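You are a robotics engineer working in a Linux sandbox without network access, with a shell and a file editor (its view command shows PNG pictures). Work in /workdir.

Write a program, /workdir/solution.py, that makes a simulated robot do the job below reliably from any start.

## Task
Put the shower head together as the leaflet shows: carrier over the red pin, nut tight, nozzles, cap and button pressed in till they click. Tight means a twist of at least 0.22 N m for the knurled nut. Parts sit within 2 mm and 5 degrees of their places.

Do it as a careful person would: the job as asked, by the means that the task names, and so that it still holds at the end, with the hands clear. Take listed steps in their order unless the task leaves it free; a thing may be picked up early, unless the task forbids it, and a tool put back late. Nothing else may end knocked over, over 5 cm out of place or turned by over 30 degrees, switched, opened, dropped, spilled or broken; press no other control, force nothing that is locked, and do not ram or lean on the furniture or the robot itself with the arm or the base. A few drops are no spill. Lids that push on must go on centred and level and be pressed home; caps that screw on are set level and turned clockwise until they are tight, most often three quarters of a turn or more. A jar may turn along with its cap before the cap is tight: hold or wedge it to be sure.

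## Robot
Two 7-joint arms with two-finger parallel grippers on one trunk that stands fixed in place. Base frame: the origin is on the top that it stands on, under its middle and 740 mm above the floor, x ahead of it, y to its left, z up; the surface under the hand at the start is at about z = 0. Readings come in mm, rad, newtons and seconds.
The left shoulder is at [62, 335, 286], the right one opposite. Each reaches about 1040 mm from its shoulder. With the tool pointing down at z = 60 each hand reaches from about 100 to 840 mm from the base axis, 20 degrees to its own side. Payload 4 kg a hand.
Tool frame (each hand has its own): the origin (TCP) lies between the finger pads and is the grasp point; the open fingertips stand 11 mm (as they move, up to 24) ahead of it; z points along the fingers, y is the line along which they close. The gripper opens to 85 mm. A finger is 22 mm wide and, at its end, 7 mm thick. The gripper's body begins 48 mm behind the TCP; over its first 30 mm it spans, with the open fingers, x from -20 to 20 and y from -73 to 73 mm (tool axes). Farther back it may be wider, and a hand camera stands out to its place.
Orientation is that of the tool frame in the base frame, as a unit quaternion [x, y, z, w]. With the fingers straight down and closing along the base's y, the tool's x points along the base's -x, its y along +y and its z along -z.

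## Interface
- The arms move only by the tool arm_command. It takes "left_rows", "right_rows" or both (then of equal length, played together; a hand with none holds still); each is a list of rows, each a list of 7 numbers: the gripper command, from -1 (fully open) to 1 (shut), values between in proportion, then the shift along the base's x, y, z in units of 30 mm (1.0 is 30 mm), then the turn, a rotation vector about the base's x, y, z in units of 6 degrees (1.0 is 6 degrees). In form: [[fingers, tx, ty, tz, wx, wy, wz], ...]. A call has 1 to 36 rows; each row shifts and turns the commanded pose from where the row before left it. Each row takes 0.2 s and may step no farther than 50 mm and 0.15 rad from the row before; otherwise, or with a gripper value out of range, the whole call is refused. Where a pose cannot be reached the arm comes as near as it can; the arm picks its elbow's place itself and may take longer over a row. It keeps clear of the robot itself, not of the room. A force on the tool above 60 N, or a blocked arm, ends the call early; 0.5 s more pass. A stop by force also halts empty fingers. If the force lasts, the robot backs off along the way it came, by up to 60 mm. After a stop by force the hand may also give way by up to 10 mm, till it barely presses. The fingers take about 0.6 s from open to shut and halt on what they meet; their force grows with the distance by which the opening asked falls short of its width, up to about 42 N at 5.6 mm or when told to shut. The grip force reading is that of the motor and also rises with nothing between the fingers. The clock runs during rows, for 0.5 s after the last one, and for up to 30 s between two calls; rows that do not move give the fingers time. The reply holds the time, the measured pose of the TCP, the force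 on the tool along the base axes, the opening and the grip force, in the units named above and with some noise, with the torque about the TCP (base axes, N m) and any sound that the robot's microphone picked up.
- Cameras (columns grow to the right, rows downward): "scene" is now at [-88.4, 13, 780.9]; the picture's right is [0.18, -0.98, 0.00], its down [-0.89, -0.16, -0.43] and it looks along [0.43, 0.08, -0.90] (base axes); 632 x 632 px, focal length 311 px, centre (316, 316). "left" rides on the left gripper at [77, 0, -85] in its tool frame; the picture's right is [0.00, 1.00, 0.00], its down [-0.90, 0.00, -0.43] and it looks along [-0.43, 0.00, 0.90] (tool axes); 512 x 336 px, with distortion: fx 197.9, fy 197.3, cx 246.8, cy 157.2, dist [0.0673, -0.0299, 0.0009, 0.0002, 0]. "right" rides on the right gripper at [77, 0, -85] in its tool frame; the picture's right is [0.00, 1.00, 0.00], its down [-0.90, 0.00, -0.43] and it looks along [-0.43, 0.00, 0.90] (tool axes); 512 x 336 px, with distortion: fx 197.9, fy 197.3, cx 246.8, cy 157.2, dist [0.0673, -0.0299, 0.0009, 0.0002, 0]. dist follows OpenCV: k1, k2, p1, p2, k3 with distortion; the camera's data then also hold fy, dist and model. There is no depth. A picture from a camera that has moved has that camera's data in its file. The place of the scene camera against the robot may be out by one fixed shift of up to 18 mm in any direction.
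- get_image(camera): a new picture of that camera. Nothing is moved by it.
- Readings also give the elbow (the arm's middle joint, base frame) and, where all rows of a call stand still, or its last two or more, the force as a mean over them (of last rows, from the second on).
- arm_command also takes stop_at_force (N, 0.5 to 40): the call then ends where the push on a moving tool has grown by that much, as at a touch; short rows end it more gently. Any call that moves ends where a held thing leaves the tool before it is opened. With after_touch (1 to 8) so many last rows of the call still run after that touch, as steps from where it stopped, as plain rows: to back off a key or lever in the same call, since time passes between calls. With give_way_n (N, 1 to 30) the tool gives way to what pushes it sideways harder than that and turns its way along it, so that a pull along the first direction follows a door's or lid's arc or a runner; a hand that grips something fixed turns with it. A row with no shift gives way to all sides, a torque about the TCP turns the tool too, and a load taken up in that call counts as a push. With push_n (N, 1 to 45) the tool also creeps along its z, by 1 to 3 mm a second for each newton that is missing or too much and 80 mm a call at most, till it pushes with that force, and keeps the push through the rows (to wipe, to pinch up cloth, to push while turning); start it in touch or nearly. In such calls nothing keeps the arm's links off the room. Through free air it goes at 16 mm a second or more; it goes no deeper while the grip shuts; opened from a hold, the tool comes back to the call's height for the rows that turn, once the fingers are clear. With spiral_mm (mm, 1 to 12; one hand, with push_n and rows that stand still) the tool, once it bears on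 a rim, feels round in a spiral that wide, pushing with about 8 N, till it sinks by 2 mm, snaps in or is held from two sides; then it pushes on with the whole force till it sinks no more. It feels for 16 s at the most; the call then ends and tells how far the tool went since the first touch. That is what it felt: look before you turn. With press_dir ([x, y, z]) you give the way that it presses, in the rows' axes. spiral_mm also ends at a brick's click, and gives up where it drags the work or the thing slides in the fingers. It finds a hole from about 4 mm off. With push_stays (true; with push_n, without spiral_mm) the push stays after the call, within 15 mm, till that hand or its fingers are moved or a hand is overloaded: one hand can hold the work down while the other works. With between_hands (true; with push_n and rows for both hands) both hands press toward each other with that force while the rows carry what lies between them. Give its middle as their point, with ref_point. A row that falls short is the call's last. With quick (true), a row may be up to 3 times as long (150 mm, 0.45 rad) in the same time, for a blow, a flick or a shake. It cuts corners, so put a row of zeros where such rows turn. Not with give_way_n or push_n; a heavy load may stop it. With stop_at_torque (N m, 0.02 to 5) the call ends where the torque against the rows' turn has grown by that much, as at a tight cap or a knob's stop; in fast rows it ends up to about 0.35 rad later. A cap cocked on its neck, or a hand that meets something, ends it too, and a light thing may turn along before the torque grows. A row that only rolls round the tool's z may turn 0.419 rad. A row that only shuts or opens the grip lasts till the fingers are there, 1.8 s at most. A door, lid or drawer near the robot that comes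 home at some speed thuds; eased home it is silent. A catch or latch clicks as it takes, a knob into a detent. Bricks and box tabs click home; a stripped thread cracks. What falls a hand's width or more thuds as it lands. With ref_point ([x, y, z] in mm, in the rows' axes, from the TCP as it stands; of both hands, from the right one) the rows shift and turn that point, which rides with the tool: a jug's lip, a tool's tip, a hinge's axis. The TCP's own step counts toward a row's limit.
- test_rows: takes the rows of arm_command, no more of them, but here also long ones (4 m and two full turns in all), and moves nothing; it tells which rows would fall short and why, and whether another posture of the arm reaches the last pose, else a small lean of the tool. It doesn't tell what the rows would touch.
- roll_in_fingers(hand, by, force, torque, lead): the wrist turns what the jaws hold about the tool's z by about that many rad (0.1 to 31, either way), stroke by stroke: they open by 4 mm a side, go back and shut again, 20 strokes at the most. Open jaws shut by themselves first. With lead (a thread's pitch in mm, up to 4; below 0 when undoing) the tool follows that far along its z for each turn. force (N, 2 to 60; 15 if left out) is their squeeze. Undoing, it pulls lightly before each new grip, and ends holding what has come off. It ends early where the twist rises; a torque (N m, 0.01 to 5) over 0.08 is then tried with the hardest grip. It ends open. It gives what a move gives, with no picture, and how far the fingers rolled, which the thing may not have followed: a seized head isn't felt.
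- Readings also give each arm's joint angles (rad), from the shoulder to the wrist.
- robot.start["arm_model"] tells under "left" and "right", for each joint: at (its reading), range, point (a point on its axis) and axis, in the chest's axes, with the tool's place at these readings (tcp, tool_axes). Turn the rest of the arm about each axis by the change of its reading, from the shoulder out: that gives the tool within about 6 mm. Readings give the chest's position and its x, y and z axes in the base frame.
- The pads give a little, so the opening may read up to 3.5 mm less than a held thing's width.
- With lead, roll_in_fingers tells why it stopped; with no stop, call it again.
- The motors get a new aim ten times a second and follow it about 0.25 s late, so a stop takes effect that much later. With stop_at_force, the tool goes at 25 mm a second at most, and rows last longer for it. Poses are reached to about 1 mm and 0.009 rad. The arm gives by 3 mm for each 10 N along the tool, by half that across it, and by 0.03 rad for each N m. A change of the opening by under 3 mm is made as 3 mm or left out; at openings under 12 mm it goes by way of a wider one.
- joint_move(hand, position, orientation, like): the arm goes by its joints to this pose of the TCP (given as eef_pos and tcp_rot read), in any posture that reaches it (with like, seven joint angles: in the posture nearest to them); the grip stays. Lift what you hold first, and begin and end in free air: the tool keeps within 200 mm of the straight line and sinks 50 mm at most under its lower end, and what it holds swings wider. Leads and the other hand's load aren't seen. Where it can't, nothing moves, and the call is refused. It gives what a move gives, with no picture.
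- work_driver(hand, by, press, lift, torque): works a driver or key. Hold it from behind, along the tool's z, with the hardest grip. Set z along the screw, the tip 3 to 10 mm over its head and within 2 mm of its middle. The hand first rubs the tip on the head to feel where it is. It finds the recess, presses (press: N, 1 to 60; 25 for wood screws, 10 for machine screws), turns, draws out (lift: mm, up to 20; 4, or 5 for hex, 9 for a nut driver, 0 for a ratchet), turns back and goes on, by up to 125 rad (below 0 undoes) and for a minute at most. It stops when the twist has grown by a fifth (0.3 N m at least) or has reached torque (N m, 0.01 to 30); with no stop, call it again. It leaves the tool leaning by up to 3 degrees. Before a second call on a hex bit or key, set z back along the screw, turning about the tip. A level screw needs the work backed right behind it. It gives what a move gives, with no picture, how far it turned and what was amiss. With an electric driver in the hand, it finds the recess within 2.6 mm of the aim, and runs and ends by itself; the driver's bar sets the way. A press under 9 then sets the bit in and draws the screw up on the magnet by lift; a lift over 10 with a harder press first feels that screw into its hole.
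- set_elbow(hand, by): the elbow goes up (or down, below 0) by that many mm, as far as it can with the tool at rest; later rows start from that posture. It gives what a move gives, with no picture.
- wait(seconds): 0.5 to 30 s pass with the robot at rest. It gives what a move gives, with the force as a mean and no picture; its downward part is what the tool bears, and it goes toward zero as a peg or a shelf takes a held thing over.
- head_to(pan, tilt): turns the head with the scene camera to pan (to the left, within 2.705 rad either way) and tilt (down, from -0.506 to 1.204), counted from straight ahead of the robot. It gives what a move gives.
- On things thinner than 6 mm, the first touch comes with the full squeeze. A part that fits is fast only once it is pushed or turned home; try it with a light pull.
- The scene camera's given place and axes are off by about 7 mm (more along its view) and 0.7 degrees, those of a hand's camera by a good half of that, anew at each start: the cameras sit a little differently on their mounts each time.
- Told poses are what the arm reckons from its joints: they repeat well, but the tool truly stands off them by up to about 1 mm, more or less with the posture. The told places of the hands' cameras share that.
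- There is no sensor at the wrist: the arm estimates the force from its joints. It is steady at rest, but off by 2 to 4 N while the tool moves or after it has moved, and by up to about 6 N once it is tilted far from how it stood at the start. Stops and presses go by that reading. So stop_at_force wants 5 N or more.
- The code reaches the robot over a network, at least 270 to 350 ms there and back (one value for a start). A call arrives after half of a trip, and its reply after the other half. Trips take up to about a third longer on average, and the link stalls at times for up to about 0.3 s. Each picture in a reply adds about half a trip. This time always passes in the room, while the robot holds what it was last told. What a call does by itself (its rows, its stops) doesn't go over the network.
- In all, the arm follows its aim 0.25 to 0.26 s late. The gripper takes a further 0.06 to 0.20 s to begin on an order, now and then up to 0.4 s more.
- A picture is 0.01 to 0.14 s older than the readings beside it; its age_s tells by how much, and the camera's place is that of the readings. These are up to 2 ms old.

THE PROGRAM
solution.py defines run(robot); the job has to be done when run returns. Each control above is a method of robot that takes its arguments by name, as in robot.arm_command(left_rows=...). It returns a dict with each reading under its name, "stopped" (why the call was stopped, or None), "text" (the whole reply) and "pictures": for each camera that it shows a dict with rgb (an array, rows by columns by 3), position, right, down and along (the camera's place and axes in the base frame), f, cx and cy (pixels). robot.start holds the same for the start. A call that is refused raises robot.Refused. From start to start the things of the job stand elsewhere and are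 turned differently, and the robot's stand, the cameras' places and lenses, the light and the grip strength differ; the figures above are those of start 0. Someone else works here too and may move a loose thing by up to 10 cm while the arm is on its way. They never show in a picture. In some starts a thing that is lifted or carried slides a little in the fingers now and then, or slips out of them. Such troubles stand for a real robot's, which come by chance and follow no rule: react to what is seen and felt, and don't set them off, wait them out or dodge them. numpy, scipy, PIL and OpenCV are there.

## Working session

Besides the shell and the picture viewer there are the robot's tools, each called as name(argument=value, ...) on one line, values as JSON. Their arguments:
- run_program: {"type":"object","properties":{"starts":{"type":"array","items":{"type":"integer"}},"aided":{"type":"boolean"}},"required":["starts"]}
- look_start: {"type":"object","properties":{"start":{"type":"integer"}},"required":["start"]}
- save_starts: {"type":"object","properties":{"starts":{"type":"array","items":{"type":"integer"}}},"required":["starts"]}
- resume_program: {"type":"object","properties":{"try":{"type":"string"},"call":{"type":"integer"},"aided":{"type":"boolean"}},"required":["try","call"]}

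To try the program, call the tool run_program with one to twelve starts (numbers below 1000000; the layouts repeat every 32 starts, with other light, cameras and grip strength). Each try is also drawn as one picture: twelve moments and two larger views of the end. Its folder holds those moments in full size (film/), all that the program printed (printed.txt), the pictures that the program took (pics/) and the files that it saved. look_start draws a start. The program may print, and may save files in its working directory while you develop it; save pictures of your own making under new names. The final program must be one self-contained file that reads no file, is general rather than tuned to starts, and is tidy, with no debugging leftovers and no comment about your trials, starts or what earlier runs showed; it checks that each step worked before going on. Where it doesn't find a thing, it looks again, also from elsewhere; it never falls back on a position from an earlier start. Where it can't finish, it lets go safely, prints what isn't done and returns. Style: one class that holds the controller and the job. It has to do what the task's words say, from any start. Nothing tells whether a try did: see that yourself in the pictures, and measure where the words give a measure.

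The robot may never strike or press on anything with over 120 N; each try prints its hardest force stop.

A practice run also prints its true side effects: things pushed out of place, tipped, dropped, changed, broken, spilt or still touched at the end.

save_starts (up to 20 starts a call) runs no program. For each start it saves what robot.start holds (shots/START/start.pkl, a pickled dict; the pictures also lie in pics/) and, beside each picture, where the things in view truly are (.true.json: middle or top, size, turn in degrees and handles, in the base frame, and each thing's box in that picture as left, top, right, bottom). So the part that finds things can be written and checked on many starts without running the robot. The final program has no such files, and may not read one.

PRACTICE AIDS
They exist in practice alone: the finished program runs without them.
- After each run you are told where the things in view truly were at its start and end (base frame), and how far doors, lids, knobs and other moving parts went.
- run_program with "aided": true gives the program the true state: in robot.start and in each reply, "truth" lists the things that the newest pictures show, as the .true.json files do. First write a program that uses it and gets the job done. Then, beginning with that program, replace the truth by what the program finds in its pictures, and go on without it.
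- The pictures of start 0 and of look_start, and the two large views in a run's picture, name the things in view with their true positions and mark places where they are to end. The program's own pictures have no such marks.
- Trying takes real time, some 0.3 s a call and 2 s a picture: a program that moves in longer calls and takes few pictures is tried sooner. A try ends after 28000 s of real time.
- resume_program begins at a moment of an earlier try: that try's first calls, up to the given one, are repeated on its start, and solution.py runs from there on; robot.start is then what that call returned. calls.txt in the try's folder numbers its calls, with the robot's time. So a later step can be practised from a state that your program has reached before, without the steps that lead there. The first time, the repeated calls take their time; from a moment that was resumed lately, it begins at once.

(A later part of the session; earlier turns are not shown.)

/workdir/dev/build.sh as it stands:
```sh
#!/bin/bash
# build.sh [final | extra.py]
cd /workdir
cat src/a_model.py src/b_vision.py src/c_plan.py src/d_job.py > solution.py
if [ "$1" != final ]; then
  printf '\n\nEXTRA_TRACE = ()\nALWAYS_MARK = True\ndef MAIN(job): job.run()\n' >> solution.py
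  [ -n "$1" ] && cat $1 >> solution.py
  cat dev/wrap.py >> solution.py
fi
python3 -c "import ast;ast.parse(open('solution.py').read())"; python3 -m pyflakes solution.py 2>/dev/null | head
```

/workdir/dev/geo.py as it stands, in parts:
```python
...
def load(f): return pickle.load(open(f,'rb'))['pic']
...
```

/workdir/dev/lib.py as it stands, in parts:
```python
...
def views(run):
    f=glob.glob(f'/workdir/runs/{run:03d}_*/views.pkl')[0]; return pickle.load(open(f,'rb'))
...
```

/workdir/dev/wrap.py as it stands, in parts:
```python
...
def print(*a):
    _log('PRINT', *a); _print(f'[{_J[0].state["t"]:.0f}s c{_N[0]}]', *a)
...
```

```bash
cd /workdir; sed -n 421,900p src/d_job.py
```

```text
        self.hold = frame

    def release(self, margin):
        """Opens the fingers by a margin."""
        self.held = None
        self.set_fingers(self.reading('gripper_width') + margin)

    def put_down(self):
        """Sets the held part on a free piece of table, as nearly upright as its grip allows."""
        for tool, rest in self.plan_rests()[:20]:
            if self.travel(hover_over(tool)):
                self.move(raised(tool, 25))
                self.move(raised(tool, 8), stride=10)
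                self.move(raised(tool, -0.3), stop_at_force=10)
                self.things.append(Thing(self.held, rest, 2.0))
                self.release(13)
                self.rise()
                return
        raise RuntimeError(f'there is no room to put the {self.held} down')

    def height_over(self, seat):
        return (self.tool() @ self.hold)[2, 3] - seat[2, 3]

    def insert(self, step):
        """Carries the held part over its place, sets it in and lets go of it."""
        for measured in (False, True) if step.name in DISCS else (True,):
            cost, seat = self.plan_seat(self.hand, step, self.hold)
            target = seat @ inv(self.hold)
            near = norm(turn_between(self.tool(), target)) < 20 and distance(self.tool(), target) < 40
            if cost == np.inf or not (self.move if near else self.travel)(hover_over(target)):
                raise RuntimeError(f'the hand cannot bring the {step.name} to its place')
            if not measured:
                self.measure_hold()
        if not (self.move(raised(target, step.entry + 9)) and self.move(raised(target, step.entry + 3), stride=8)):
            raise RuntimeError(f'the {step.name} met something over its place')
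        self.clicked = False
        if step.name == 'ring':
            lowest = transform(target, hand_points(PARTS['ring'].width))[:, 2].min()
            self.move(raised(target, COLLAR_TOP - lowest), stride=4)
        elif step.name == 'nut':
            self.screw_on(seat)
        else:
            self.set_in(step, seat)
        if self.held:
            self.release(6.5)
        try:
            if step.clicks and not self.clicked:
                self.press(step, seat)
            self.rise()
            self.check_seat(step, seat)
        except RuntimeError:
            self.upset[step.name] = seat[:3, 3]
            raise
        self.fitted.append(Thing(step.name, seat, 0))

    def set_in(self, step, seat):
        """Lowers the held part into its place, feeling for the hole if it meets a rim."""
        def inside():
            return self.clicked or self.height_over(seat) < (step.entry - 2.5 if step.clicks else 1.5)

        pressed_later = step.name in ('cap', 'button')
        self.move(raised(seat @ inv(self.hold), 1.2 if pressed_later else -0.5), stop_at_force=11)
        if not inside():
            self.push(12, spiral_mm=3)
        if not inside():
            raise RuntimeError(f'the {step.name} did not go into its place')
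        if step.clicks and not pressed_later and not self.clicked:
            self.push(25)
            self.lift(0.5)

    def press(self, step, seat):
        """Presses a part home with the shut fingertips."""
        height = PARTS[step.name].height + fingertip(0)
        top = pose(seat[:3, 3] + (0, 0, height), yaw_of(self.tool())) @ DOWN
        self.lift(top[2, 3] + step.entry + 6 - self.tool()[2, 3], stride=9)
        self.set_fingers(0)
        self.move(raised(top, step.entry + 3))
        self.move(top, stop_at_force=11)
        for force in (28, 42):
            if not self.clicked and self.tool()[2, 3] > top[2, 3] - 2:
                self.push(force)
        if not self.clicked:
            raise RuntimeError(f'the {step.name} did not click')

    def roll(self, by, **options):
        self.call('roll_in_fingers', hand=self.hand, by=by, force=30, lead=np.sign(by) * THREAD_PITCH, **options)
        self.opening[self.hand], self.aim[self.hand] = self.reading('gripper_width'), self.tool()

    def screw_on(self, seat):
        """Sets the nut on the stud and turns it till it is tight."""
        self.lift(-4.5, stop_at_force=10)
        self.held = None
        for _ in range(3):
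            self.roll(30, torque=NUT_TORQUE)
            if 'twist' in (self.state['stopped'] or ''):
                if self.height_over(seat) < 2:
                    return
                break
        self.roll(-30)
        self.upset['nut'] = seat[:3, 3]
        if self.reading('gripper_width') < PARTS['nut'].width + 2:
            self.held, self.opening[self.hand] = 'nut', 0
        raise RuntimeError('the nut did not get tight')

    def check_seat(self, step, seat):
        """Looks whether a part that gives no sign of its own has stayed in its place."""
        if step.clicks or step.name == 'nut':
            return
        part, view = PARTS[step.name], self.look()
        frame, quality = fit_pose(view, np.vstack([part.rim, *part.holes]), seat,
                                  (2, 2, 0, 0, 0, 3), part.hubs)
        if step.name == 'carrier':
            self.carrier = inv(self.body[self.hand]) @ frame

    def recover(self):
        """Gets the hand free after a mishap, with what it holds set down."""
        try:
            self.rise()
            if self.held:
                self.upset.setdefault(self.held, self.tool()[:3, 3])
                self.put_down()
        except RuntimeError as trouble:
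            if self.held:
                raise
            print(f'While setting it down: {trouble}')
            self.rise()

    def do_step(self, step):
        barred, troubles = [], 0
        for _ in range(20):
            try:
                if self.pick(step, barred):
                    return self.insert(step)
                self.put_down()
                barred.clear()
            except RuntimeError as trouble:
                print(f'{step.name}: {trouble}')
                self.recover()
                troubles += 1
                if troubles == 8:
                    break
        raise RuntimeError(f'the {step.name} could not be fitted')

    def run(self):
        try:
            self.survey()
            while self.remaining:
                self.do_step(self.remaining[0])
                self.remaining.pop(0)
            print('The shower head is put together.')
        except (RuntimeError, self.robot.Refused) as trouble:
            print(f'Stopped: {trouble}. Not done:', ', '.join(step.name for step in self.remaining))
        self.park()


def run(robot):
    ShowerHeadJob(robot).run()
```

```bash
cd /workdir; dev/build.sh; cat dev/summ.py; cat dev/lib.py; cat dev/t_lie.py; cat dev/v_insp.py; ls runs | tail -5
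```

```text
import sys,re,glob,os,numpy as np
for d in sys.argv[1:]:
  for f in sorted(glob.glob(f'/workdir/runs/{d}*/log.txt')):
    print('==',f.split('/')[-2]); out=''; ctx=''; lines=[]
    for l in open(f):
        w=l.split()
        if l.startswith('do_step'):
            lines.append(out); out=w[1][:4]
        if not l.startswith(' '):
            ctx=w[0]
            if ctx in('put_down','press'): out+=' '+ctx[:3].upper()
            if ctx=='PRINT': out+=' <'+re.sub(r'^[a-z ]*: (the )?','',l[6:-1])[:40]+'>'
        elif w[0]=='fit':
            n=[float(x) for x in re.findall(r'-?\d+\.\d*',l)]
            if n[-1]<.45: out+=f' {ctx[:5]}q{n[-1]}'
        elif w[0]=='lie':
            m=re.match(r' +lie (#\d+) \[(.*?)\] \[(.*?)\] tilt (\d+) (true \[(.*?)\] tilt (\d+))?',l); best=max(map(float,m[2].split(',')))
            e=np.abs([float(x) for x in m[6].split()]).max() if m[5] else -1
            out+=f' [{m[1]} {best:.2f}'+(f' z{m[3].split()[2]} t{m[4]}/{m[7]}'+(f' e{e:.0f}' if e>2 else '') if best>.45 else '')+']'
        elif w[0]=='mark':
            v=float(w[-2] if w[-1].isdigit() else w[-1]); t=w[-1] if w[-1].isdigit() else '?'
            if t!='0' or v<.04: out+=f' mark{v}/{t}'
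        elif w[0]=='true':
            n=[float(x) for x in w[1:]]
            if max(map(abs,n[:3]))>2.5: out+=' TRUE'+str(n).replace(' ','')
        elif w[0]=='height_over':
            z=float(w[1])
            if abs(z)>1.6 and not out.endswith(' z%.1f'%z): out+=' z%.1f'%z
        else:
            if 'spiral_mm' in l: out+=' SPIRAL'
            if 'heard' in l: out+=' '+re.search(r"heard: ([^']*)",l).group(1)
            if 'REFUSED' in l: out+=' REF'
            if 'out of reach' in l: out+=' SHORT'
            if 'left the tool' in l: out+=' LEFT'
            if 'STOP' in l and 'above' in l: out+=' FORCE'
            if 'roll_' in l and 'rolled' in l: out+=' roll'+re.search(r'rolled: ([-\d.]*)',l).group(1)[:4]+('T' if 'twist' in l else '')
    lines.append(out)
    plain=re.compile(r'^\w+ ?( PUT)?( SPIRAL)?( PRE)?( snap)?( roll1\d\.\d roll\d\.\d+T)?$')
    for x in lines:
        if x and not plain.match(x): print(x[:int(os.environ.get('W',420))])
import sys,json,pickle,time,glob,os
exec(open('/workdir/src/a_model.py').read()); exec(open('/workdir/src/b_vision.py').read()); exec(open('/workdir/src/c_plan.py').read())
np.set_printoptions(suppress=True,precision=2,linewidth=170)
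TN={'water filter':'filter','flow limiter':'limiter','sealing ring':'ring','nozzle carrier':'carrier','spray face':'spray face','rain nozzle':'rain nozzle','jet nozzle':'jet nozzle','knurled nut':'nut','trim cap':'cap','mode button':'button'}
PAL=np.array([(110,160,110),(70,110,70),(0,255,0),(0,80,255),(255,140,0),(255,0,0),(140,80,20),(230,200,90),(255,255,255),(200,170,160),(120,120,120),(0,0,0),(255,0,255)],np.uint8)
def save(f,rgb): cv2.imwrite(f,np.ascontiguousarray(rgb[...,::-1]))
def grid(ims,n):
    h=max(i.shape[0] for i in ims); w=max(i.shape[1] for i in ims)
    ims=[np.pad(i,((0,h-i.shape[0]),(0,w-i.shape[1]),(0,0))) for i in ims]
    while len(ims)%n: ims.append(np.zeros_like(ims[0]))
    return np.vstack([np.hstack(ims[i:i+n]) for i in range(0,len(ims),n)])
def up(im,k): return cv2.resize(np.ascontiguousarray(im),None,fx=k,fy=k,interpolation=cv2.INTER_CUBIC)
def toolof(rd,h):
    T=pose(rd[h+'_eef_pos']); T[:3,:3]=Rotation.from_quat(rd[h+'_tcp_rot']).as_matrix(); return T
def draw(view,pts,k=2,col=(255,0,255),im=None):
    if im is None: im=up((view.rgb*255).round().astype(np.uint8),k).copy()
    for u,v in (project(view,np.asarray(pts,float))+.5)*k-.5:
        if abs(u)<9999 and abs(v)<9999: cv2.circle(im,(int(round(u*16)),int(round(v*16))),12,col,-1,cv2.LINE_AA,4)
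    return im
def views(run):
    f=glob.glob(f'/workdir/runs/{run:03d}_*/views.pkl')[0]; return pickle.load(open(f,'rb'))
def mk(d):
    p=dict(d['pic']); p['rgb']=cv2.imdecode(d['png'],1); v=make_view(p,d['mount'])
    if d['cam']!='scene': hide_fingers(v,d['tool'],d['w'])
    return v
def crop(v,im,P,half,k):
    u,w=(project(v,np.asarray(P,float))*k).astype(int); h=half*k
    im=np.pad(im,((h,h),(h,h),(0,0))); return im[max(w,0):max(w,0)+2*h,max(u,0):max(u,0)+2*h]
def tag(im,t):
    im=np.ascontiguousarray(im); cv2.putText(im,str(t),(2,12),0,0.45,(255,255,0),1,cv2.LINE_AA); return im
exec(open('/workdir/dev/lib.py').read())
from multiprocessing import Pool
def one(a):
    r,k=a; V=pickle.load(open(r+'/views.pkl','rb')); e=pickle.load(open(r+'/insp.pkl','rb'))[k]; n=e['name']
    vs=[mk(V[i]) for i in e['idx']]; t0=time.time()
    A=best_lie(vs,n,e['centre'],e['reach'],e['taken'],lambda l:on_table(n,l)); B=best_lie(vs,n,e['centre'],e['reach'],e['taken'],lambda l:l)
    F,fit=A if A[1]>B[1]-.04 else B; c=transform(F,(0,0,PARTS[n].height/2))
    T=[t for i in e['idx'] for t in V[i]['truth'] if TN.get(t['name'])==n and np.abs(np.array(t['centre'])-e['centre'])[:2].max()<e['reach']+5 and all(norm(t['centre']-p)>6 for p in e['taken'])]
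    s=f"{r.split('/')[-1]} #{k} {n[:4]} R{e['reach']} {A[1]:.2f}/{B[1]:.2f} tilt {tilt_of(F):.0f}"
    if not T: return fit<.45, s+' absent'+(f' FALSE {c.round()}' if fit>.45 else '')
    t=min(T,key=lambda t:norm(t['centre']-c)); d=abs(tilt_of(F)-t['tilt'])
    if not PARTS[n].profile: d=min(d,abs(180-tilt_of(F)-t['tilt']))
    return fit>.45 and norm(t['centre']-c)<3.6 and d<(22 if n not in DISCS else 6), s+f" true {t['tilt']} z{t['centre'][2]:.0f} err {(t['centre']-c).round().astype(int)}"
jobs=[(r,k) for d in sys.argv[1:] for r in sorted(glob.glob(f'/workdir/runs/{d}*')) if os.path.exists(r+'/insp.pkl') for k in range(len(pickle.load(open(r+'/insp.pkl','rb'))))]
cv2.setNumThreads(1)
with Pool(os.cpu_count()) as p: R=p.map(one,jobs)
for ok,s in R:
    if not ok or os.environ.get('ALL'): print('  ' if ok else 'XX',s)
print(sum(r[0] for r in R),'of',len(R))
exec(open('/workdir/dev/lib.py').read())
r=glob.glob(f'/workdir/runs/{sys.argv[1]}*')[0]; V=pickle.load(open(f'{r}/views.pkl','rb')); I=pickle.load(open(f'{r}/insp.pkl','rb')); ims=[]
half=int(os.environ.get('H',36)); z=int(os.environ.get('K',3))
for k in map(int,sys.argv[2:]):
    e=I[k]; n=e['name']; vs=[mk(V[i]) for i in e['idx']]; F,fit=find_lie(vs,n,e['centre'],e['reach'],e['taken']); c=transform(F,(0,0,PARTS[n].height/2))
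    T=[t for i in e['idx'] for t in V[i]['truth'] if TN.get(t['name'])==n and all(norm(t['centre']-p)>6 for p in e['taken'])]
    t=min(T,key=lambda t:norm(t['centre']-e['centre'])) if T else dict(centre=c,tilt=-1)
    if os.environ.get('EST'): t=dict(t,centre=c)
    print(k,n,'est',c.round(),round(tilt_of(F)),round(fit,2),'true',t['centre'],t['tilt'])
    row=[]
    for v in vs:
        base=None if not os.environ.get('L') else cv2.resize(PAL[v.labels],None,fx=z/2,fy=z/2,interpolation=0)
        im=draw(v,transform(F,hull_points(n)[::2]+(0,0,PARTS[n].height/2)),z,im=base)
        row.append(tag(crop(v,im,t['centre'],half,z),k))
    ims+=row+[np.zeros_like(row[0])]*(4-len(row))
save('v/a.png',grid(ims,4))
018_start39
018_start44
019_start0
020_start0
021_start0
```

run_program(starts=[5,7,11,12,15,39], aided=true)

```text
start 5: the program ran to its end; ended at 733 s after 338 calls; force stops 0; side effects: none; picture: runs/022_start5/film.png
truly, at the start (base frame, mm): water filter middle [433.0, 70.0, 10.0], turned 160.0 degrees; flow limiter middle [546.0, -76.0, 7.0], turned -93.0 degrees; sealing ring middle [763.0, -105.0, 15.0], turned 180.0 degrees; nozzle carrier middle [773.0, 70.0, 11.0], turned -147.0 degrees; spray face middle [986.0, -47.0, 14.0], turned 117.0 degrees; rain nozzle middle [218.0, 78.0, 9.0], turned 111.0 degrees; jet nozzle middle [420.0, 178.0, 9.0], turned 69.0 degrees; rain nozzle middle [334.0, 132.0, 9.0], turned 100.0 degrees; jet nozzle middle [645.0, 184.0, 9.0], turned 90.0 degrees; rain nozzle middle [304.0, -54.0, 9.0], turned -119.0 degrees; jet nozzle middle [451.0, 10.0, 9.0], turned -134.0 degrees; knurled nut middle [455.0, -111.0, 6.0], turned 152.0 degrees; trim cap middle [301.0, -178.0, 7.0], turned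 -49.0 degrees; mode button middle [350.0, -73.0, 8.0], turned -40.0 degrees; leaflet middle [615.0, -306.0, 133.0], turned -176.0 degrees
truly, at the end (base frame, mm): sealing ring middle [600.0, 35.0, 43.0], turned 134.0 degrees; spray face middle [601.0, 34.0, 54.0], turned 180.0 degrees; rain nozzle middle [560.0, 34.0, 58.0], turned 51.0 degrees; jet nozzle middle [581.0, 0.0, 58.0], turned 9.0 degrees; rain nozzle middle [621.0, 0.0, 58.0], turned 175.0 degrees; jet nozzle middle [580.0, 69.0, 58.0], turned -149.0 degrees; rain nozzle middle [620.0, 69.0, 59.0], turned 71.0 degrees; jet nozzle middle [640.0, 35.0, 58.0], turned -132.0 degrees; knurled nut middle [600.0, 35.0, 74.0], turned 98.0 degrees; trim cap middle [600.0, 35.0, 81.0], turned -49.0 degrees; mode button middle [600.0, -83.0, 40.0], turned -39.0 degrees
[728s c336] The shower head is put together.
sim 733s calls 338 pics 47 cpu 20s

start 7: the program ran to its end; ended at 694 s after 337 calls; force stops 0; side effects: none; picture: runs/022_start7/film.png
truly, at the start (base frame, mm): water filter middle [529.0, -88.0, 10.0], turned 100.0 degrees; flow limiter middle [446.0, 74.0, 7.0], turned 151.0 degrees; sealing ring middle [462.0, 171.0, 15.0], turned -90.0 degrees; nozzle carrier middle [140.0, 143.0, 11.0], turned 35.0 degrees; spray face middle [380.0, 346.0, 14.0], turned 23.0 degrees; rain nozzle middle [327.0, -312.0, 9.0], turned 177.0 degrees; jet nozzle middle [212.0, 26.0, 9.0], turned -123.0 degrees; rain nozzle middle [328.0, -153.0, 9.0], turned 166.0 degrees; jet nozzle middle [435.0, -62.0, 9.0], turned 5.0 degrees; rain nozzle middle [268.0, -146.0, 9.0], turned 94.0 degrees; jet nozzle middle [238.0, -395.0, 9.0], turned -167.0 degrees; knurled nut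 middle [89.0, -221.0, 6.0], turned -82.0 degrees; trim cap middle [472.0, -138.0, 7.0], turned 15.0 degrees; mode button middle [387.0, -391.0, 8.0], turned 43.0 degrees; ring rest middle [462.0, 171.0, 6.0], turned -90.0 degrees; leaflet middle [693.0, -58.0, 133.0], turned -90.0 degrees
truly, at the end (base frame, mm): spray face middle [315.0, 1.0, 54.0], turned 30.0 degrees; rain nozzle middle [315.0, -39.0, 58.0], turned 118.0 degrees; jet nozzle middle [315.0, 41.0, 58.0], turned -122.0 degrees; rain nozzle middle [280.0, 21.0, 58.0], turned 107.0 degrees; jet nozzle middle [281.0, -19.0, 58.0], turned 36.0 degrees; rain nozzle middle [350.0, 21.0, 58.0], turned -101.0 degrees; jet nozzle middle [350.0, -19.0, 58.0], turned -84.0 degrees; knurled nut middle [315.0, 0.0, 74.0], turned -101.0 degrees; trim cap middle [315.0, 0.0, 81.0], turned 15.0 degrees; mode button middle [433.0, 0.0, 40.0], turned 102.0 degrees
[689s c335] The shower head is put together.
sim 694s calls 337 pics 47 cpu 22s

start 11: the program ran to its end; ended at 642 s after 312 calls; force stops 0; side effects: none; picture: runs/022_start11/film.png
truly, at the start (base frame, mm): water filter middle [274.0, -74.0, 10.0], turned -102.0 degrees; flow limiter middle [139.0, -171.0, 7.0], turned 48.0 degrees; sealing ring middle [450.0, 266.0, 15.0], turned -102.0 degrees; nozzle carrier middle [159.0, 142.0, 11.0], turned -156.0 degrees; spray face middle [469.0, 469.0, 14.0], turned 38.0 degrees; rain nozzle middle [308.0, -327.0, 9.0], turned -89.0 degrees; jet nozzle middle [300.0, -22.0, 9.0], turned -28.0 degrees; rain nozzle middle [376.0, -251.0, 9.0], turned -40.0 degrees; jet nozzle middle [229.0, -23.0, 9.0], turned -140.0 degrees; rain nozzle middle [528.0, 3.0, 9.0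], turned -73.0 degrees; jet nozzle middle [460.0, 58.0, 9.0], turned -138.0 degrees; knurled nut middle [407.0, -41.0, 6.0], turned 94.0 degrees; trim cap middle [248.0, -150.0, 7.0], turned 103.0 degrees; mode button middle [414.0, 53.0, 8.0], turned -101.0 degrees; leaflet middle [663.0, 48.0, 133.0], turned -91.0 degrees; ring rest middle [450.0, 266.0, 6.0], turned -102.0 degrees
truly, at the end (base frame, mm): spray face middle [314.0, 100.0, 54.0], turned 30.0 degrees; rain nozzle middle [280.0, 120.0, 58.0], turned -133.0 degrees; jet nozzle middle [315.0, 140.0, 58.0], turned 32.0 degrees; rain nozzle middle [315.0, 60.0, 58.0], turned 80.0 degrees; jet nozzle middle [350.0, 80.0, 58.0], turned 160.0 degrees; rain nozzle middle [349.0, 120.0, 58.0], turned -132.0 degrees; jet nozzle middle [280.0, 80.0, 58.0], turned -77.0 degrees; knurled nut middle [315.0, 100.0, 74.0], turned 24.0 degrees; trim cap middle [315.0, 100.0, 81.0], turned 132.0 degrees; mode button middle [433.0, 100.0, 40.0], turned -131.0 degrees
[196s c94] carrier: the fingers did not get the carrier
[638s c310] The shower head is put together.
sim 642s calls 312 pics 45 cpu 20s

start 12: the program ran to its end; ended at 1013 s after 480 calls; force stops 0; side effects: none; picture: runs/022_start12/film.png
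truly, at the start (base frame, mm): water filter middle [598.0, 105.0, 10.0], turned 145.0 degrees; flow limiter middle [591.0, 160.0, 7.0], turned 147.0 degrees; sealing ring middle [334.0, 78.0, 15.0], turned -4.0 degrees; nozzle carrier middle [445.0, -216.0, 11.0], turned 114.0 degrees; spray face middle [193.0, -142.0, 14.0], turned 159.0 degrees; rain nozzle middle [664.0, -51.0, 9.0], turned 91.0 degrees; jet nozzle middle [443.0, 79.0, 9.0], turned -65.0 degrees; rain nozzle middle [640.0, 61.0, 9.0], turned -73.0 degrees; jet nozzle middle [819.0, 84.0, 9.0], turned -130.0 degrees; rain nozzle middle [711.0, 40.0, 9.0], turned 24.0 degrees; jet nozzle middle [797.0, 39.0, 9.0], turned 51.0 degrees; knurled nut middle [630.0, -139.0, 6.0], turned -121.0 degrees; trim cap middle [896.0, 85.0, 7.0], turned -6.0 degrees; mode button middle [676.0, 135.0, 8.0], turned 83.0 degrees; leaflet middle [529.0, 305.0, 133.0], turned -4.0 degrees; ring rest middle [334.0, 78.0, 6.0], turned -4.0 degrees
truly, at the end (base frame, mm): nozzle carrier middle [501.0, -35.0, 57.0], turned 0.0 degrees; spray face middle [501.0, -35.0, 54.0], turned 120.0 degrees; rain nozzle middle [481.0, -69.0, 58.0], turned 42.0 degrees; jet nozzle middle [461.0, -34.0, 58.0], turned 24.0 degrees; rain nozzle middle [481.0, 0.0, 58.0], turned -7.0 degrees; jet nozzle middle [521.0, 0.0, 58.0], turned -140.0 degrees; rain nozzle middle [541.0, -35.0, 58.0], turned 77.0 degrees; jet nozzle middle [521.0, -69.0, 58.0], turned 102.0 degrees; knurled nut middle [500.0, -35.0, 77.0], turned -13.0 degrees; trim cap middle [896.0, 85.0, 7.0], turned -6.0 degrees; mode button middle [676.0, 135.0, 8.0], turned 83.0 degrees
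[267s c134] rain nozzle: the fingers did not get the rain nozzle
[736s c323] nut: the nut did not get tight
[786s c351] nut: the fingers did not get the nut
[815s c369] nut: it slipped out of the fingers
[864s c396] nut: the fingers did not get the nut
[882s c407] nut: the nut is no longer where it was
[930s c432] nut: the fingers did not get the nut
[963s c450] nut: it slipped out of the fingers
[1006s c477] nut: the fingers did not get the nut
[1009s c479] Stopped: the nut could not be fitted. Not done: nut, cap, button
sim 1013s calls 480 pics 98 cpu 55s

start 15: the program ran to its end; ended at 1085 s after 504 calls; force stops 17, the hardest at 81 N; side effects: none; picture: runs/022_start15/film.png
truly, at the start (base frame, mm): water filter middle [489.0, 172.0, 10.0], turned 165.0 degrees; flow limiter middle [392.0, 159.0, 7.0], turned -108.0 degrees; sealing ring middle [824.0, 7.0, 15.0], turned 177.0 degrees; nozzle carrier middle [757.0, 206.0, 11.0], turned -48.0 degrees; spray face middle [1022.0, 114.0, 14.0], turned 61.0 degrees; rain nozzle middle [586.0, 152.0, 9.0], turned -154.0 degrees; jet nozzle middle [202.0, -13.0, 9.0], turned 164.0 degrees; rain nozzle middle [314.0, 136.0, 9.0], turned -173.0 degrees; jet nozzle middle [276.0, -20.0, 9.0], turned -156.0 degrees; rain nozzle middle [667.0, -182.0, 9.0], turned 177.0 degrees; jet nozzle middle [297.0, 183.0, 9.0], turned 21.0 degrees; knurled nut middle [395.0, -55.0, 6.0], turned 4.0 degrees; trim cap middle [468.0, -5.0, 7.0], turned -2.0 degrees; mode button middle [446.0, 103.0, 8.0], turned -133.0 degrees; leaflet middle [551.0, -340.0, 133.0], turned 174.0 degrees
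truly, at the end (base frame, mm): nozzle carrier middle [600.0, 36.0, 57.0], turned -180.0 degrees; spray face middle [599.0, 35.0, 54.0], turned 60.0 degrees; rain nozzle middle [620.0, 1.0, 58.0], turned -48.0 degrees; jet nozzle middle [580.0, 1.0, 58.0], turned 104.0 degrees; rain nozzle middle [560.0, 36.0, 58.0], turned -53.0 degrees; jet nozzle middle [640.0, 36.0, 58.0], turned -156.0 degrees; rain nozzle middle [620.0, 70.0, 58.0], turned 133.0 degrees; jet nozzle middle [580.0, 70.0, 58.0], turned -39.0 degrees; knurled nut middle [600.0, 35.0, 76.0], turned -20.0 degrees; trim cap middle [468.0, -5.0, 7.0], turned -2.0 degrees; mode button middle [446.0, 103.0, 8.0], turned -133.0 degrees
[713s c292] nut: the nut did not get tight
[799s c337] nut: it slipped out of the fingers
[850s c367] nut: it slipped out of the fingers
[897s c394] nut: it slipped out of the fingers
[945s c421] nut: it slipped out of the fingers
[990s c448] nut: it slipped out of the fingers
[1034s c475] nut: it slipped out of the fingers
[1080s c502] nut: it slipped out of the fingers
[1081s c503] Stopped: the nut could not be fitted. Not done: nut, cap, button
sim 1085s calls 504 pics 109 cpu 64s

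start 39: the program ran to its end; ended at 777 s after 363 calls; force stops 0; side effects: none; picture: runs/022_start39/film.png
truly, at the start (base frame, mm): water filter middle [529.0, -88.0, 10.0], turned 100.0 degrees; flow limiter middle [446.0, 74.0, 7.0], turned 151.0 degrees; sealing ring middle [462.0, 171.0, 15.0], turned -90.0 degrees; nozzle carrier middle [140.0, 143.0, 11.0], turned 35.0 degrees; spray face middle [380.0, 346.0, 14.0], turned 23.0 degrees; rain nozzle middle [327.0, -312.0, 9.0], turned 177.0 degrees; jet nozzle middle [212.0, 26.0, 9.0], turned -123.0 degrees; rain nozzle middle [328.0, -153.0, 9.0], turned 166.0 degrees; jet nozzle middle [435.0, -62.0, 9.0], turned 5.0 degrees; rain nozzle middle [268.0, -146.0, 9.0], turned 94.0 degrees; jet nozzle middle [238.0, -395.0, 9.0], turned -167.0 degrees; knurled nut middle [89.0, -221.0, 6.0], turned -82.0 degrees; trim cap middle [472.0, -138.0, 7.0], turned 15.0 degrees; mode button middle [387.0, -391.0, 8.0], turned 43.0 degrees; ring rest middle [462.0, 171.0, 6.0], turned -90.0 degrees; leaflet middle [693.0, -58.0, 133.0], turned -90.0 degrees
truly, at the end (base frame, mm): spray face middle [315.0, 0.0, 54.0], turned 30.0 degrees; rain nozzle middle [315.0, -40.0, 58.0], turned 129.0 degrees; jet nozzle middle [280.0, -20.0, 58.0], turned -3.0 degrees; rain nozzle middle [349.0, 20.0, 58.0], turned -104.0 degrees; jet nozzle middle [315.0, 40.0, 58.0], turned -84.0 degrees; rain nozzle middle [280.0, 20.0, 58.0], turned 33.0 degrees; jet nozzle middle [349.0, -20.0, 58.0], turned -82.0 degrees; knurled nut middle [315.0, 0.0, 74.0], turned -117.0 degrees; trim cap middle [315.0, 0.0, 81.0], turned 14.0 degrees; mode button middle [433.0, 0.0, 40.0], turned 102.0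 degrees
[217s c94] carrier: the fingers did not get the carrier
[772s c361] The shower head is put together.
sim 777s calls 363 pics 51 cpu 25s
```

```bash
cd /workdir; python3 dev/summ.py 022; for s in 12 15; do echo "=== $s"; awk '/do_step nut/{f=1} f' runs/022_start$s/log.txt | head -42 | cut -c1-260; done
```

```text
== 022_start11
carr <fingers did not get the carrier>
butt PRE snap <The shower head is put together.>
== 022_start12
rain parkq0.0 mark0.013/? <fingers did not get the rain nozzle> snap
jet PUT z5.5 SPIRAL snap
nut roll15.8 roll2.51T z2.2 roll-14. <nut did not get tight> [#0 0.46 z77 t2/0] [#1 0.46 z86 t93/0 e25] <fingers did not get the nut> [#2 0.45] LEFT <it slipped out of the fingers> [#3 0.45] [#4 0.45] <fingers did not get the nut> [#5 0.45] <nut is no longer where it was> [#6 0.44] [#7 0.46 z92 t127/0 e20] <fingers did not get the nut> [#8 0.45] LEFT <it slipped out of the fingers> [#9 0.45] [#10 0.46 z85 t91/0 e23] 
== 022_start15
ring TRUE[-10.9,1.1,-3.7,0.0]
nut roll15.7 roll3.15T z3.2 roll-12. <nut did not get tight> [#0 0.48 z77 t1/0] [#1 0.50 z29 t60/0 e127] PUT <it slipped out of the fingers> [#2 0.36] [#3 0.52 z77 t180/0] LEFT <it slipped out of the fingers> [#4 0.53 z77 t3/0] [#5 0.37] LEFT <it slipped out of the fingers> [#6 0.54 z77 t1/0] [#7 0.36] LEFT <it slipped out of the fingers> [#8 0.54 z77 t2/0] [#9 0.35] LEFT <it slipped out of the fingers> [#10 0.53 z78
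== 022_start39
carr <fingers did not get the carrier> PUT
jet z6.1 SPIRAL snap
butt PRE snap <The shower head is put together.>
== 022_start5
jet z5.7 SPIRAL snap
jet z5.7 SPIRAL snap
spra PUT pop
cap z1.7 PRE snap
butt PRE snap <The shower head is put together.>
== 022_start7
rain mark0.037/0 snap
rain mark0.039/0 snap
rain mark0.037/0 snap
jet mark0.032/0 snap
jet mark0.031/0 snap
jet PUT mark0.031/0 snap
spra TRUE[-0.0,-0.1,3.2,0.0]
butt PRE snap <The shower head is put together.>
=== 12
do_step nut
pick nut
park
  c306 559s l joint  [499.6 330.5 600.   -0.1  40. ] F [-2  0  0] w 41.0 q [ 0.1 -0.1  0.1  1.2  0.   1.3 -0. ]  
  c307 560s r arm_c  [ 499.7 -330.   599.7   -0.1   39.9] F [0 1 1] w 48.3   
  c308 563s r joint  [ 572.3 -157.4  134.7   15.1    0. ] F [1 0 2] w 48.3 q [ 0.3  0.7 -0.   1.4  0.   1.  -0.1]  
  c309 look right #48
    seen nut(631,-138) known 3
    fit [-0.21  0.02  0.    0.    0.    0.  ] q1.00
  c310 565s r arm_c  [ 630.3 -138.7  135.    15.1    0.2] F [-2 -1 -1] w 48.3    err [-0.1 -0.6  0. ]
  c311 567s r arm_c  [ 630.5 -138.1   47.9   15.1    0.1] F [1 0 1] w 48.3    err [ 0.1 -0.  -0.5]
  c312 look right #49
    fit [-0.31  0.2   0.    0.    0.    0.  ] q1.00
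    mark nut 0.517 0
  c313 569s r arm_c {'stop_at_force': 14} [ 630.5 -137.9   26.2   14.9    0. ] F [ 1 -2  0] w 48.3    err [ 0.1  0.2 -0.2]
  c314 571s r arm_c  [ 630.6 -137.9   26.4   14.9    0. ] F [ 1 -2  0] w 35.0   
  c315 572s r arm_c  [ 630.6 -138.4   51.4   14.9    0. ] F [-1  0  0] w 35.0    err [ 0.2 -0.3  0. ]
  c316 574s r arm_c  [ 630.6 -138.3  134.9   14.9    0.1] F [ 0 -1 -1] w 35.0    err [ 0.2 -0.2 -0.1]
insert nut
  c317 575s r joint  [499.5 -33.8 134.6  30.3   0.3] F [-1  1 -1] w 35.0 q [ 0.6  0.7 -0.   1.4  0.   1.  -0.1]  
  c318 576s r arm_c  [500.5 -33.8 108.8  30.1   0. ] F [ 1 -1  0] w 35.0    err [0.3 0.7 0.4]
  c319 578s r arm_c  [500.4 -35.  102.6  30.1   0. ] F [ 1  0 -1] w 35.0    err [ 0.2 -0.5  0.2]
screw_on 
  c320 578s r arm_c {'stop_at_force': 10} [500.3 -34.7  98.1  30.1   0. ] F [ 1 -2  1] w 35.0    err [ 0.1 -0.2  0.2]
  c321 644s r roll_ {'by': 30, 'force': 30, 'lead': np.float64(1.25), 'torque': 0.35} [ 499.9  -35.2   96.1 -160.     0.1] F [ 1 -1  0] w 52.1 q [ 1.   0.8  0.8  1.5 -0.6  1.1 -2.9]  ['fingers rolled: 15.882', 'strokes: 6']
  c322 671s r roll_ {'by': 30, 'force': 30, 'lead': np.float64(1.25), 'torque': 0.35} [499.8 -35.6  96.6 -99.7   0.2] F [ 0 -2  1] w 52.1 q [ 0.9  0.8  0.5  1.5 -0.4  1.  -2. ] STOP the twist at the wrist rose to the torque asked for ['fingers rolled: 2.513', 
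    height_over 2.20
  c323 736s r roll_ {'by': -30, 'force': 30, 'lead': np.float64(-1.25)} [ 499.8  -35.2   99.1 -149.3    0.8] F [0 0 0] w 52.1 q [ 0.1  0.9 -0.9  1.5  0.8  1.1  2.5]  ['fingers rolled: -14.835', 'strokes: 5']
PRINT nut: the nut did not get tight
recover
  c324 737s r arm_c  [ 500.4  -35.4  124.5 -149.3    0.8] F [ 1  0 -1] w 52.1    err [ 0.6 -0.2  0.4]
  c325 738s r arm_c  [ 500.   -35.5  135.2 -149.3    0.7] F [ 1 -1 -1] w 52.1    err [ 0.2 -0.1  0.2]
pick nut
look_at 
  c326 740s r arm_c  [ 500.   -35.3  134.8 -149.3    0.7] F [ 1 -1 -1] w 84.7   
  c327 748s r joint  [475.  -51.  305.5  33.7   0.1] F [-1  0  0] w 84.7 q [ 0.6  0.5 -0.   1.3  0.   1.4 -0. ]  
  c328 look right #50
    seen  known 2
inspect nut
look_at 
  c329 751s r joint  [436.4 -77.8 134.7  33.8   0.1] F [0 1 0] w 84.7 q [ 0.6  0.5 -0.   1.7  0.   0.9 -0. ]  
  c330 look right #51
=== 15
do_step nut
pick nut
  c276 521s l arm_c  [598.4  35.3 134.6 -14.8   0.3] F [0 0 1] w 48.4   
  c277 524s l joint  [336.3 -40.9 135.5 -14.9   0.4] F [1 0 0] w 48.4 q [ 0.9  0.5 -0.   1.7  0.   0.9 -0.7]  
  c278 look left #44
    seen nut(395,-54) butt(445,105) known 3
    fit [ 0.28 -0.21  0.    0.    0.    0.  ] q1.00
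  c279 526s l arm_c  [395.5 -53.5 134.3 -14.8   0.1] F [0 0 1] w 48.4    err [ 0.7  0.7 -0.7]
  c280 528s l arm_c  [395.4 -54.2  48.1 -14.8   0.2] F [ 0 -1 -1] w 48.4    err [ 0.6 -0.  -0.3]
  c281 look left #45
    fit [-0.38 -0.08  0.    0.    0.    0.  ] q1.00
    mark nut 0.568 0
  c282 530s l arm_c {'stop_at_force': 14} [394.4 -53.8  26.  -14.8   0.2] F [0 0 0] w 47.9    err [-0.4  0.4 -0.4]
  c283 532s l arm_c  [394.6 -54.   26.5 -14.8   0.3] F [0 0 0] w 35.3   
  c284 534s l arm_c  [395.  -53.9  51.1 -14.8   0.3] F [-1  0  0] w 35.3    err [ 0.2  0.3 -0.3]
  c285 535s l arm_c  [394.7 -53.8 135.1 -14.8   0.3] F [0 1 0] w 35.3    err [-0.1  0.4  0.1]
insert nut
  c286 538s l joint  [599.9  35.8 135.3 -29.9   0.2] F [2 0 1] w 35.3 q [ 0.5  0.9 -0.   1.1  0.   1.2  0. ]  
  c287 539s l arm_c  [599.8  35.6 109.5 -29.9   0.2] F [0 0 0] w 35.3    err [ 0.5 -0.2  1. ]
  c288 540s l arm_c  [600.1  35.6 102.3 -29.9   0.2] F [0 0 0] w 35.3    err [ 0.8 -0.2 -0.2]
screw_on 
  c289 541s l arm_c {'stop_at_force': 10} [599.3  35.8  98.1 -29.9   0.2] F [0 0 0] w 35.3    err [-0.  -0.   0.1]
  c290 606s l roll_ {'by': 30, 'force': 30, 'lead': np.float64(1.25), 'torque': 0.35} [599.4  35.7  97.2 150.1   0.7] F [1 0 1] w 53.2 q [ 0.2  1.  -0.7  1.1  0.7  1.2  2.8]  ['fingers rolled: 15.708', 'strokes: 6']
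  c291 643s l roll_ {'by': 30, 'force': 30, 'lead': np.float64(1.25), 'torque': 0.35} [600.1  35.4  97.7 -38.5   0.7] F [ 2  0 -2] w 52.1 q [ 0.5  0.9 -0.1  1.1  0.1  1.1  0.1] STOP the twist at the wrist rose to the torque asked for ['fingers rolled: 3.159', 
    height_over 3.20
  c292 713s l roll_ {'by': -30, 'force': 30, 'lead': np.float64(-1.25)} [599.9  35.8 100.3 151.8   0.9] F [ 1 -1  0] w 52.1 q [ 0.8  1.   0.7  1.1 -0.6  1.2 -2.8]  ['fingers rolled: -12.758', 'strokes: 6']
PRINT nut: the nut did not get tight
recover
  c293 715s l arm_c  [599.7  36.1 125.8 151.8   1. ] F [ 0  0 -2] w 52.1    err [-0.2  0.3  0.5]
  c294 716s l arm_c  [599.   36.3 134.9 151.8   0.9] F [ 1 -1  0] w 52.1    err [-0.8  0.6 -0.1]
pick nut
look_at 
  c295 718s l arm_c  [599.2  36.3 134.8 151.8   0.9] F [ 1 -1  0] w 85.1   
  c296 727s l joint  [573.3  49.9 305.3 -28.5   0.1] F [1 0 0] w 85.1 q [ 0.5  0.7 -0.   0.9  0.   1.6 -0. ]  
  c297 look left #46
    seen butt(444,104) cap(468,-5) known 2
inspect nut
look_at 
  c298 730s l joint  [531.9  73.4 134.9 -28.5   0.1] F [ 1  0 -1] w 85.1 q [ 0.5  0.7 -0.   1.4  0.   1.  -0. ]  
  c299 look left #47
  c300 733s l joint  [616.3 129.9 134.7 -28.5   0.2] F [1 2 0] w 85.1 q [ 0.3  0.8 -0.   1.2  0.   1.1  0.1]  
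  c301 look left #48
```

```bash
cd /workdir; awk '/do_step carrier/{f=1} f' runs/022_start11/log.txt | head -36 | cut -c1-200; echo; awk '/do_step spray/{f=1} f' runs/022_start5/log.txt | head -34 | cut -c1-200; grep -h "fingers rolled" runs/01[5-9]*/log.txt runs/022*/log.txt | sed -E "s/.*\} \[ *([-0-9. ]*)\] F.*rolled: ([-0-9.]*).*/\1 \2/" | awk '{printf "%s:%s  ", $3, $6} END{print ""}'
```

```text
do_step carrier
pick carrier
park
  c86 182s l joint  [500.2 330.2 600.5  -0.2  40.1] F [-2 -1  1] w 12.8 q [ 0.  -0.1  0.   1.2  0.   1.3  0. ]  
  c87 184s r arm_c  [ 500.3 -329.9  600.1   -0.    40. ] F [ 2  0 -1] w 32.0   
  c88 188s r joint  [144.   83.6 134.3  74.9   0.3] F [1 0 0] w 32.0 q [ 1.3  0.5 -0.   1.9  0.   0.8 -0.1]  
  c89 look right #21
    seen carr(157,141) jet (300,-23) known 11
    fit [-0.25 -0.35  0.    0.    0.    0.  ] q0.80
    fit [ 0.52 -0.62  0.    0.    0.    0.14] q0.84
  c90 190s r arm_c  [157.  141.2 135.1  69.2   0.3] F [ 1 -3 -1] w 32.0    err [-0.7  0.1  0.1]
  c91 192s r arm_c  [157.8 140.6  57.1  69.3   0.3] F [ 2 -2  0] w 32.0    err [ 0.1 -0.5 -0.5]
  c92 193s r arm_c {'stop_at_force': 14} [158.  140.6  35.2  69.3   0.2] F [ 1 -1  0] w 32.0    err [ 0.3 -0.5 -0.4]
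  c93 195s r arm_c  [157.6 141.4  35.2  69.3   0.2] F [ 1 -2  0] w 0.0   
  c94 196s r arm_c  [157.6 141.3  35.2  69.3   0.2] F [ 1 -2  0] w 32.0   
PRINT carrier: the fingers did not get the carrier
recover
  c95 198s r arm_c  [157.8 141.8  60.9  69.2   0. ] F [ 2 -1  1] w 32.0    err [0.1 0.7 0.3]
  c96 199s r arm_c  [158.1 141.3 135.2  69.2   0. ] F [ 1 -2 -1] w 32.0    err [0.4 0.2 0.2]
pick carrier
  c97 201s r joint  [135.9  85.4 135.2  69.3   0.1] F [ 2 -1  1] w 32.0 q [ 1.4  0.5 -0.   1.8  0.   0.8 -0.2]  
  c98 look right #22
    seen carr(155,226) jet (229,-24) jet (300,-23) known 11
    fit [0.11 0.19 0.   0.   0.   0.  ] q0.92
    fit [-0.52 -0.19  0.    0.    0.   -0.43] q0.84
  c99 203s r joint  [142.1 166.7 134.2  77.5   0.2] F [ 0 -2 -1] w 32.0 q [ 1.4  0.6 -0.   1.6  0.   1.  -0.1]  
  c100 look right #23
    seen carr(154,225) known 11
    fit [ 0.35 -0.36  0.    0.    0.    0.  ] q0.73
    fit [ 1.11 -0.02 -0.    0.    0.   -0.42] q0.82
  c101 205s r arm_c  [155.2 224.6 134.1  76.5   0.3] F [ 0 -2  1] w 32.0    err [ 0.2 -0.7 -0.9]
  c102 207s r arm_c  [155.  225.6  57.2  76.6   0. ] F [ 3 -1  0] w 32.0    err [-0.   0.3 -0.4]
  c103 209s r arm_c {'stop_at_force': 14} [154.9 224.9  35.3  76.6   0. ] F [ 2 -2 -1] w 32.0    err [-0.1 -0.4 -0.3]
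  c104 210s r arm_c  [154.9 224.9  35.8  76.6   0. ] F [ 2 -2 -1] w 19.2   
  c105 212s r arm_c  [155.2 225.4  60.1  76.6   0.2] F [ 1 -2 -3] w 19.2    err [ 0.2  0.1 -0.5]
  c106 213s r arm_c  [154.9 224.6 134.7  76.5   0. ] F [ 1 -2 -1] w 19.2    err [-0.1 -0.7 -0.3]

do_step spray face
pick spray face
park
  c240 462s l arm_c  [578.7   0.7 143.4 -30.3   0.2] F [-2  0  0] w 24.8    err [ -1.3   0.7 -16.6]
  c241 465s l joint  [499.9 329.9 600.4   0.1  39.9] F [-5  0  1] w 24.8 q [-0.  -0.1 -0.   1.2 -0.   1.3  0. ]  
  c242 467s r arm_c  [ 499.7 -329.8  599.8    0.1   40.2] F [ 0  0 -1] w 49.0   
  c243 472s r joint  [889.  -77.6 134.8  14.7  54.1] F [ 0  2 -1] w 49.0 q [ 0.3  1.   0.1  1.2  1.4  0.  -1.4]  
  c244 look right #38
    seen spra(986,-48) known 4
    fit [ 0.38 -0.35  0.    0.    0.    0.  ] q0.91
    fit [ 0.03 -0.13  0.    0.    0.   -0.25] q0.97
  c245 475s r arm_c  [884.6 -69.9 134.8  11.9  54.1] F [1 2 0] w 49.0    err [-0.1 -0.4 -0.2]
  c246 477s r arm_c  [974.2 -51.7  65.2  11.9  54.1] F [0 1 1] w 49.0    err [ 0.1 -0.8 -0.4]
  c247 478s r arm_c {'stop_at_force': 14} [974.2 -51.2  43.9  12.   54.1] F [1 1 0] w 49.0    err [ 0.1 -0.3  0.3]
  c248 480s r arm_c  [974.  -51.   43.4  11.8  54.1] F [1 1 0] w 34.9   
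  c249 482s r arm_c  [973.8 -50.8  69.2  11.9  54. ] F [ 1  1 -3] w 34.9    err [-0.3  0.1  0.6]
  c250 484s r arm_c  [885.  -70.3 136.2  11.6  54.1] F [ 2  2 -2] w 34.9    err [ 0.3 -0.8  1.2]
put_down
  c251 look scene #39
  c252 492s r joint  [362.  127.3 135.4  56.7  54. ] F [ 0  4 -2] w 34.9 q [ 1.   0.6  0.   2.4 -0.  -0.8  0. ]  ['heard: pop']
  c253 494s r arm_c  [412.8 203.3  68.3  56.6  54.1] F [ 1  3 -2] w 34.9    err [-0.1 -0.3 -0.1]
  c254 495s r arm_c  [412.6 203.   51.1  56.7  54. ] F [ 1  4 -1] w 34.9    err [-0.3 -0.6 -0.3]
  c255 496s r arm_c {'stop_at_force': 10} [413.  203.3  43.6  56.7  54. ] F [1 4 1] w 34.9    err [ 0.1 -0.3  0.5]
  c256 498s r arm_c  [412.8 203.1  43.4  56.7  54. ] F [ 0  4 -1] w 47.9   
  c257 499s r arm_c  [413.  203.6  68.5  56.7  54. ] F [-1  4  0] w 47.9    err [ 0.1 -0.   0.4]
  c258 501s r arm_c  [361.8 126.3 135.1  56.7  54. ] F [ 0  3 -1] w 47.9    err [-0.3 -0.5  0.1]
pick spray face
  c259 502s r arm_c  [361.9 126.8 134.5  56.7  54. ] F [ 0  3 -1] w 47.9   
  c260 509s r joint  [386.6 163.8 134.8  56.3   0.1] F [ 0  1 -1] w 47.9 q [ 1.   0.8  0.   1.2 -0.   1.1  0. ]  
  c261 look right #40
    seen spra(421,214) known 4
    fit [-0.67 -0.96  0.    0.    0.    0.  ] q1.00
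    fit [-0.04 -0.02  0.    0.    0.   -0.13] q1.00
  c262 511s r arm_c  [419.9 212.8 134.5  57.7   0.3] F [0 1 1] w 47.9    err [-0.4 -0.2 -0.5]
95.4:15.533  95.7:3.665  95.7:15.882  95.3:2.496  95.3:16.406  95.:2.496  96.:16.406  95.5:2.496  95.8:16.232  95.9:2.985  95.9:16.406  95.6:2.478  96.3:16.406  97.7:12.566  100.:12.566  94.9:15.533  94.6:3.351  94.7:16.406  94.9:2.496  94.3:16.755  93.1:1.972  95.4:16.406  95.5:2.496  96.4:16.406  96.5:2.496  95.1:16.755  95.2:2.077  96.3:15.533  96.1:3.368  94.7:16.406  93.5:2.496  94.9:15.882  95.:2.496  95.1:16.406  95.3:2.496  96.1:15.882  96.6:2.513  99.1:-14.835  97.2:15.708  97.7:3.159  100.3:-12.758  95.2:16.406  95.6:2.496  96.1:15.533  95.4:3.351  95.4:16.406  95.2:2.496  
```

```bash
cd /workdir; grep -l "pop" runs/*/log.txt; grep -h "heard" runs/*/log.txt | sed -E "s/.*heard: ([^']*)'.*/\1/" | sort | uniq -c; ls runs/022_start5 runs/022_start5/film; cat > /tmp/a.py <<'E'
exec(open('/workdir/dev/lib.py').read())
V=pickle.load(open('/workdir/runs/022_start5/views.pkl','rb'))
for i in range(34,len(V)):
    print(i,V[i]['n'],V[i]['cam'],[(t['name'][:4],t['centre'],t.get('tilt')) for t in V[i]['truth'] or [] if 'nozzle' in t['name'] and 'carr' not in t['name'] and t['centre'][2]>30])
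E
python3 /tmp/a.py; sed -n 250,256p runs/022_start5/calls.txt | cut -c1-300
```

```text
runs/017_start7/log.txt
runs/018_start37/log.txt
runs/022_start5/log.txt
      3 pop
    190 snap
     14 thud
runs/022_start5:
calls.txt
film
film.png
insp.pkl
log.txt
pics
printed.txt
solution.py
views.pkl

runs/022_start5/film:
00_0s.png
01_33s.png
02_76s.png
03_97s.png
04_130s.png
05_164s.png
06_232s.png
07_288s.png
08_359s.png
09_452s.png
10_656s.png
11_733s.png
34 203 left [('rain', [560.0, 36.0, 58.0], 0), ('rain', [620.0, 1.0, 58.0], 0), ('rain', [620.0, 70.0, 58.0], 0)]
35 206 left [('rain', [560.0, 36.0, 58.0], 0), ('rain', [620.0, 1.0, 58.0], 0), ('rain', [620.0, 70.0, 58.0], 0)]
36 223 left [('rain', [561.0, 35.0, 58.0], 0), ('rain', [621.0, 1.0, 58.0], 0), ('jet ', [581.0, 70.0, 58.0], 0), ('rain', [621.0, 70.0, 58.0], 0)]
37 226 left [('rain', [561.0, 35.0, 58.0], 0), ('rain', [621.0, 1.0, 58.0], 0), ('jet ', [581.0, 70.0, 58.0], 0), ('rain', [621.0, 70.0, 58.0], 0)]
38 244 right [('rain', [560.0, 35.0, 58.0], 0), ('jet ', [579.0, 0.0, 58.0], 0), ('rain', [619.0, 0.0, 58.0], 0), ('rain', [620.0, 69.0, 58.0], 0)]
39 251 scene [('jet ', [579.0, 0.0, 58.0], 0)]
40 261 right [('rain', [560.0, 34.0, 58.0], 0), ('jet ', [581.0, 0.0, 58.0], 0), ('rain', [621.0, 0.0, 58.0], 0), ('jet ', [580.0, 69.0, 58.0], 0), ('rain', [620.0, 70.0, 59.0], 0)]
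41 269 right [('rain', [560.0, 34.0, 58.0], 0), ('jet ', [581.0, 0.0, 58.0], 0), ('rain', [620.0, 70.0, 59.0], 0)]
42 277 right [('rain', [560.0, 34.0, 58.0], 0), ('jet ', [581.0, 0.0, 58.0], 0), ('rain', [621.0, 0.0, 58.0], 0), ('jet ', [580.0, 69.0, 58.0], 0), ('rain', [620.0, 69.0, 59.0], 0), ('jet ', [640.0, 35.0, 58.0], 0)]
43 280 right [('jet ', [581.0, 0.0, 58.0], 0)]
44 283 right [('jet ', [581.0, 0.0, 58.0], 0)]
45 298 right [('jet ', [581.0, 0.0, 58.0], 0)]
46 318 right [('jet ', [581.0, 0.0, 58.0], 0)]
250 484.1 s arm_command
251 484.5 s get_image
252 492.2 s joint_move
253 494.1 s arm_command
254 495.3 s arm_command
255 496.5 s arm_command
256 497.9 s arm_command
```

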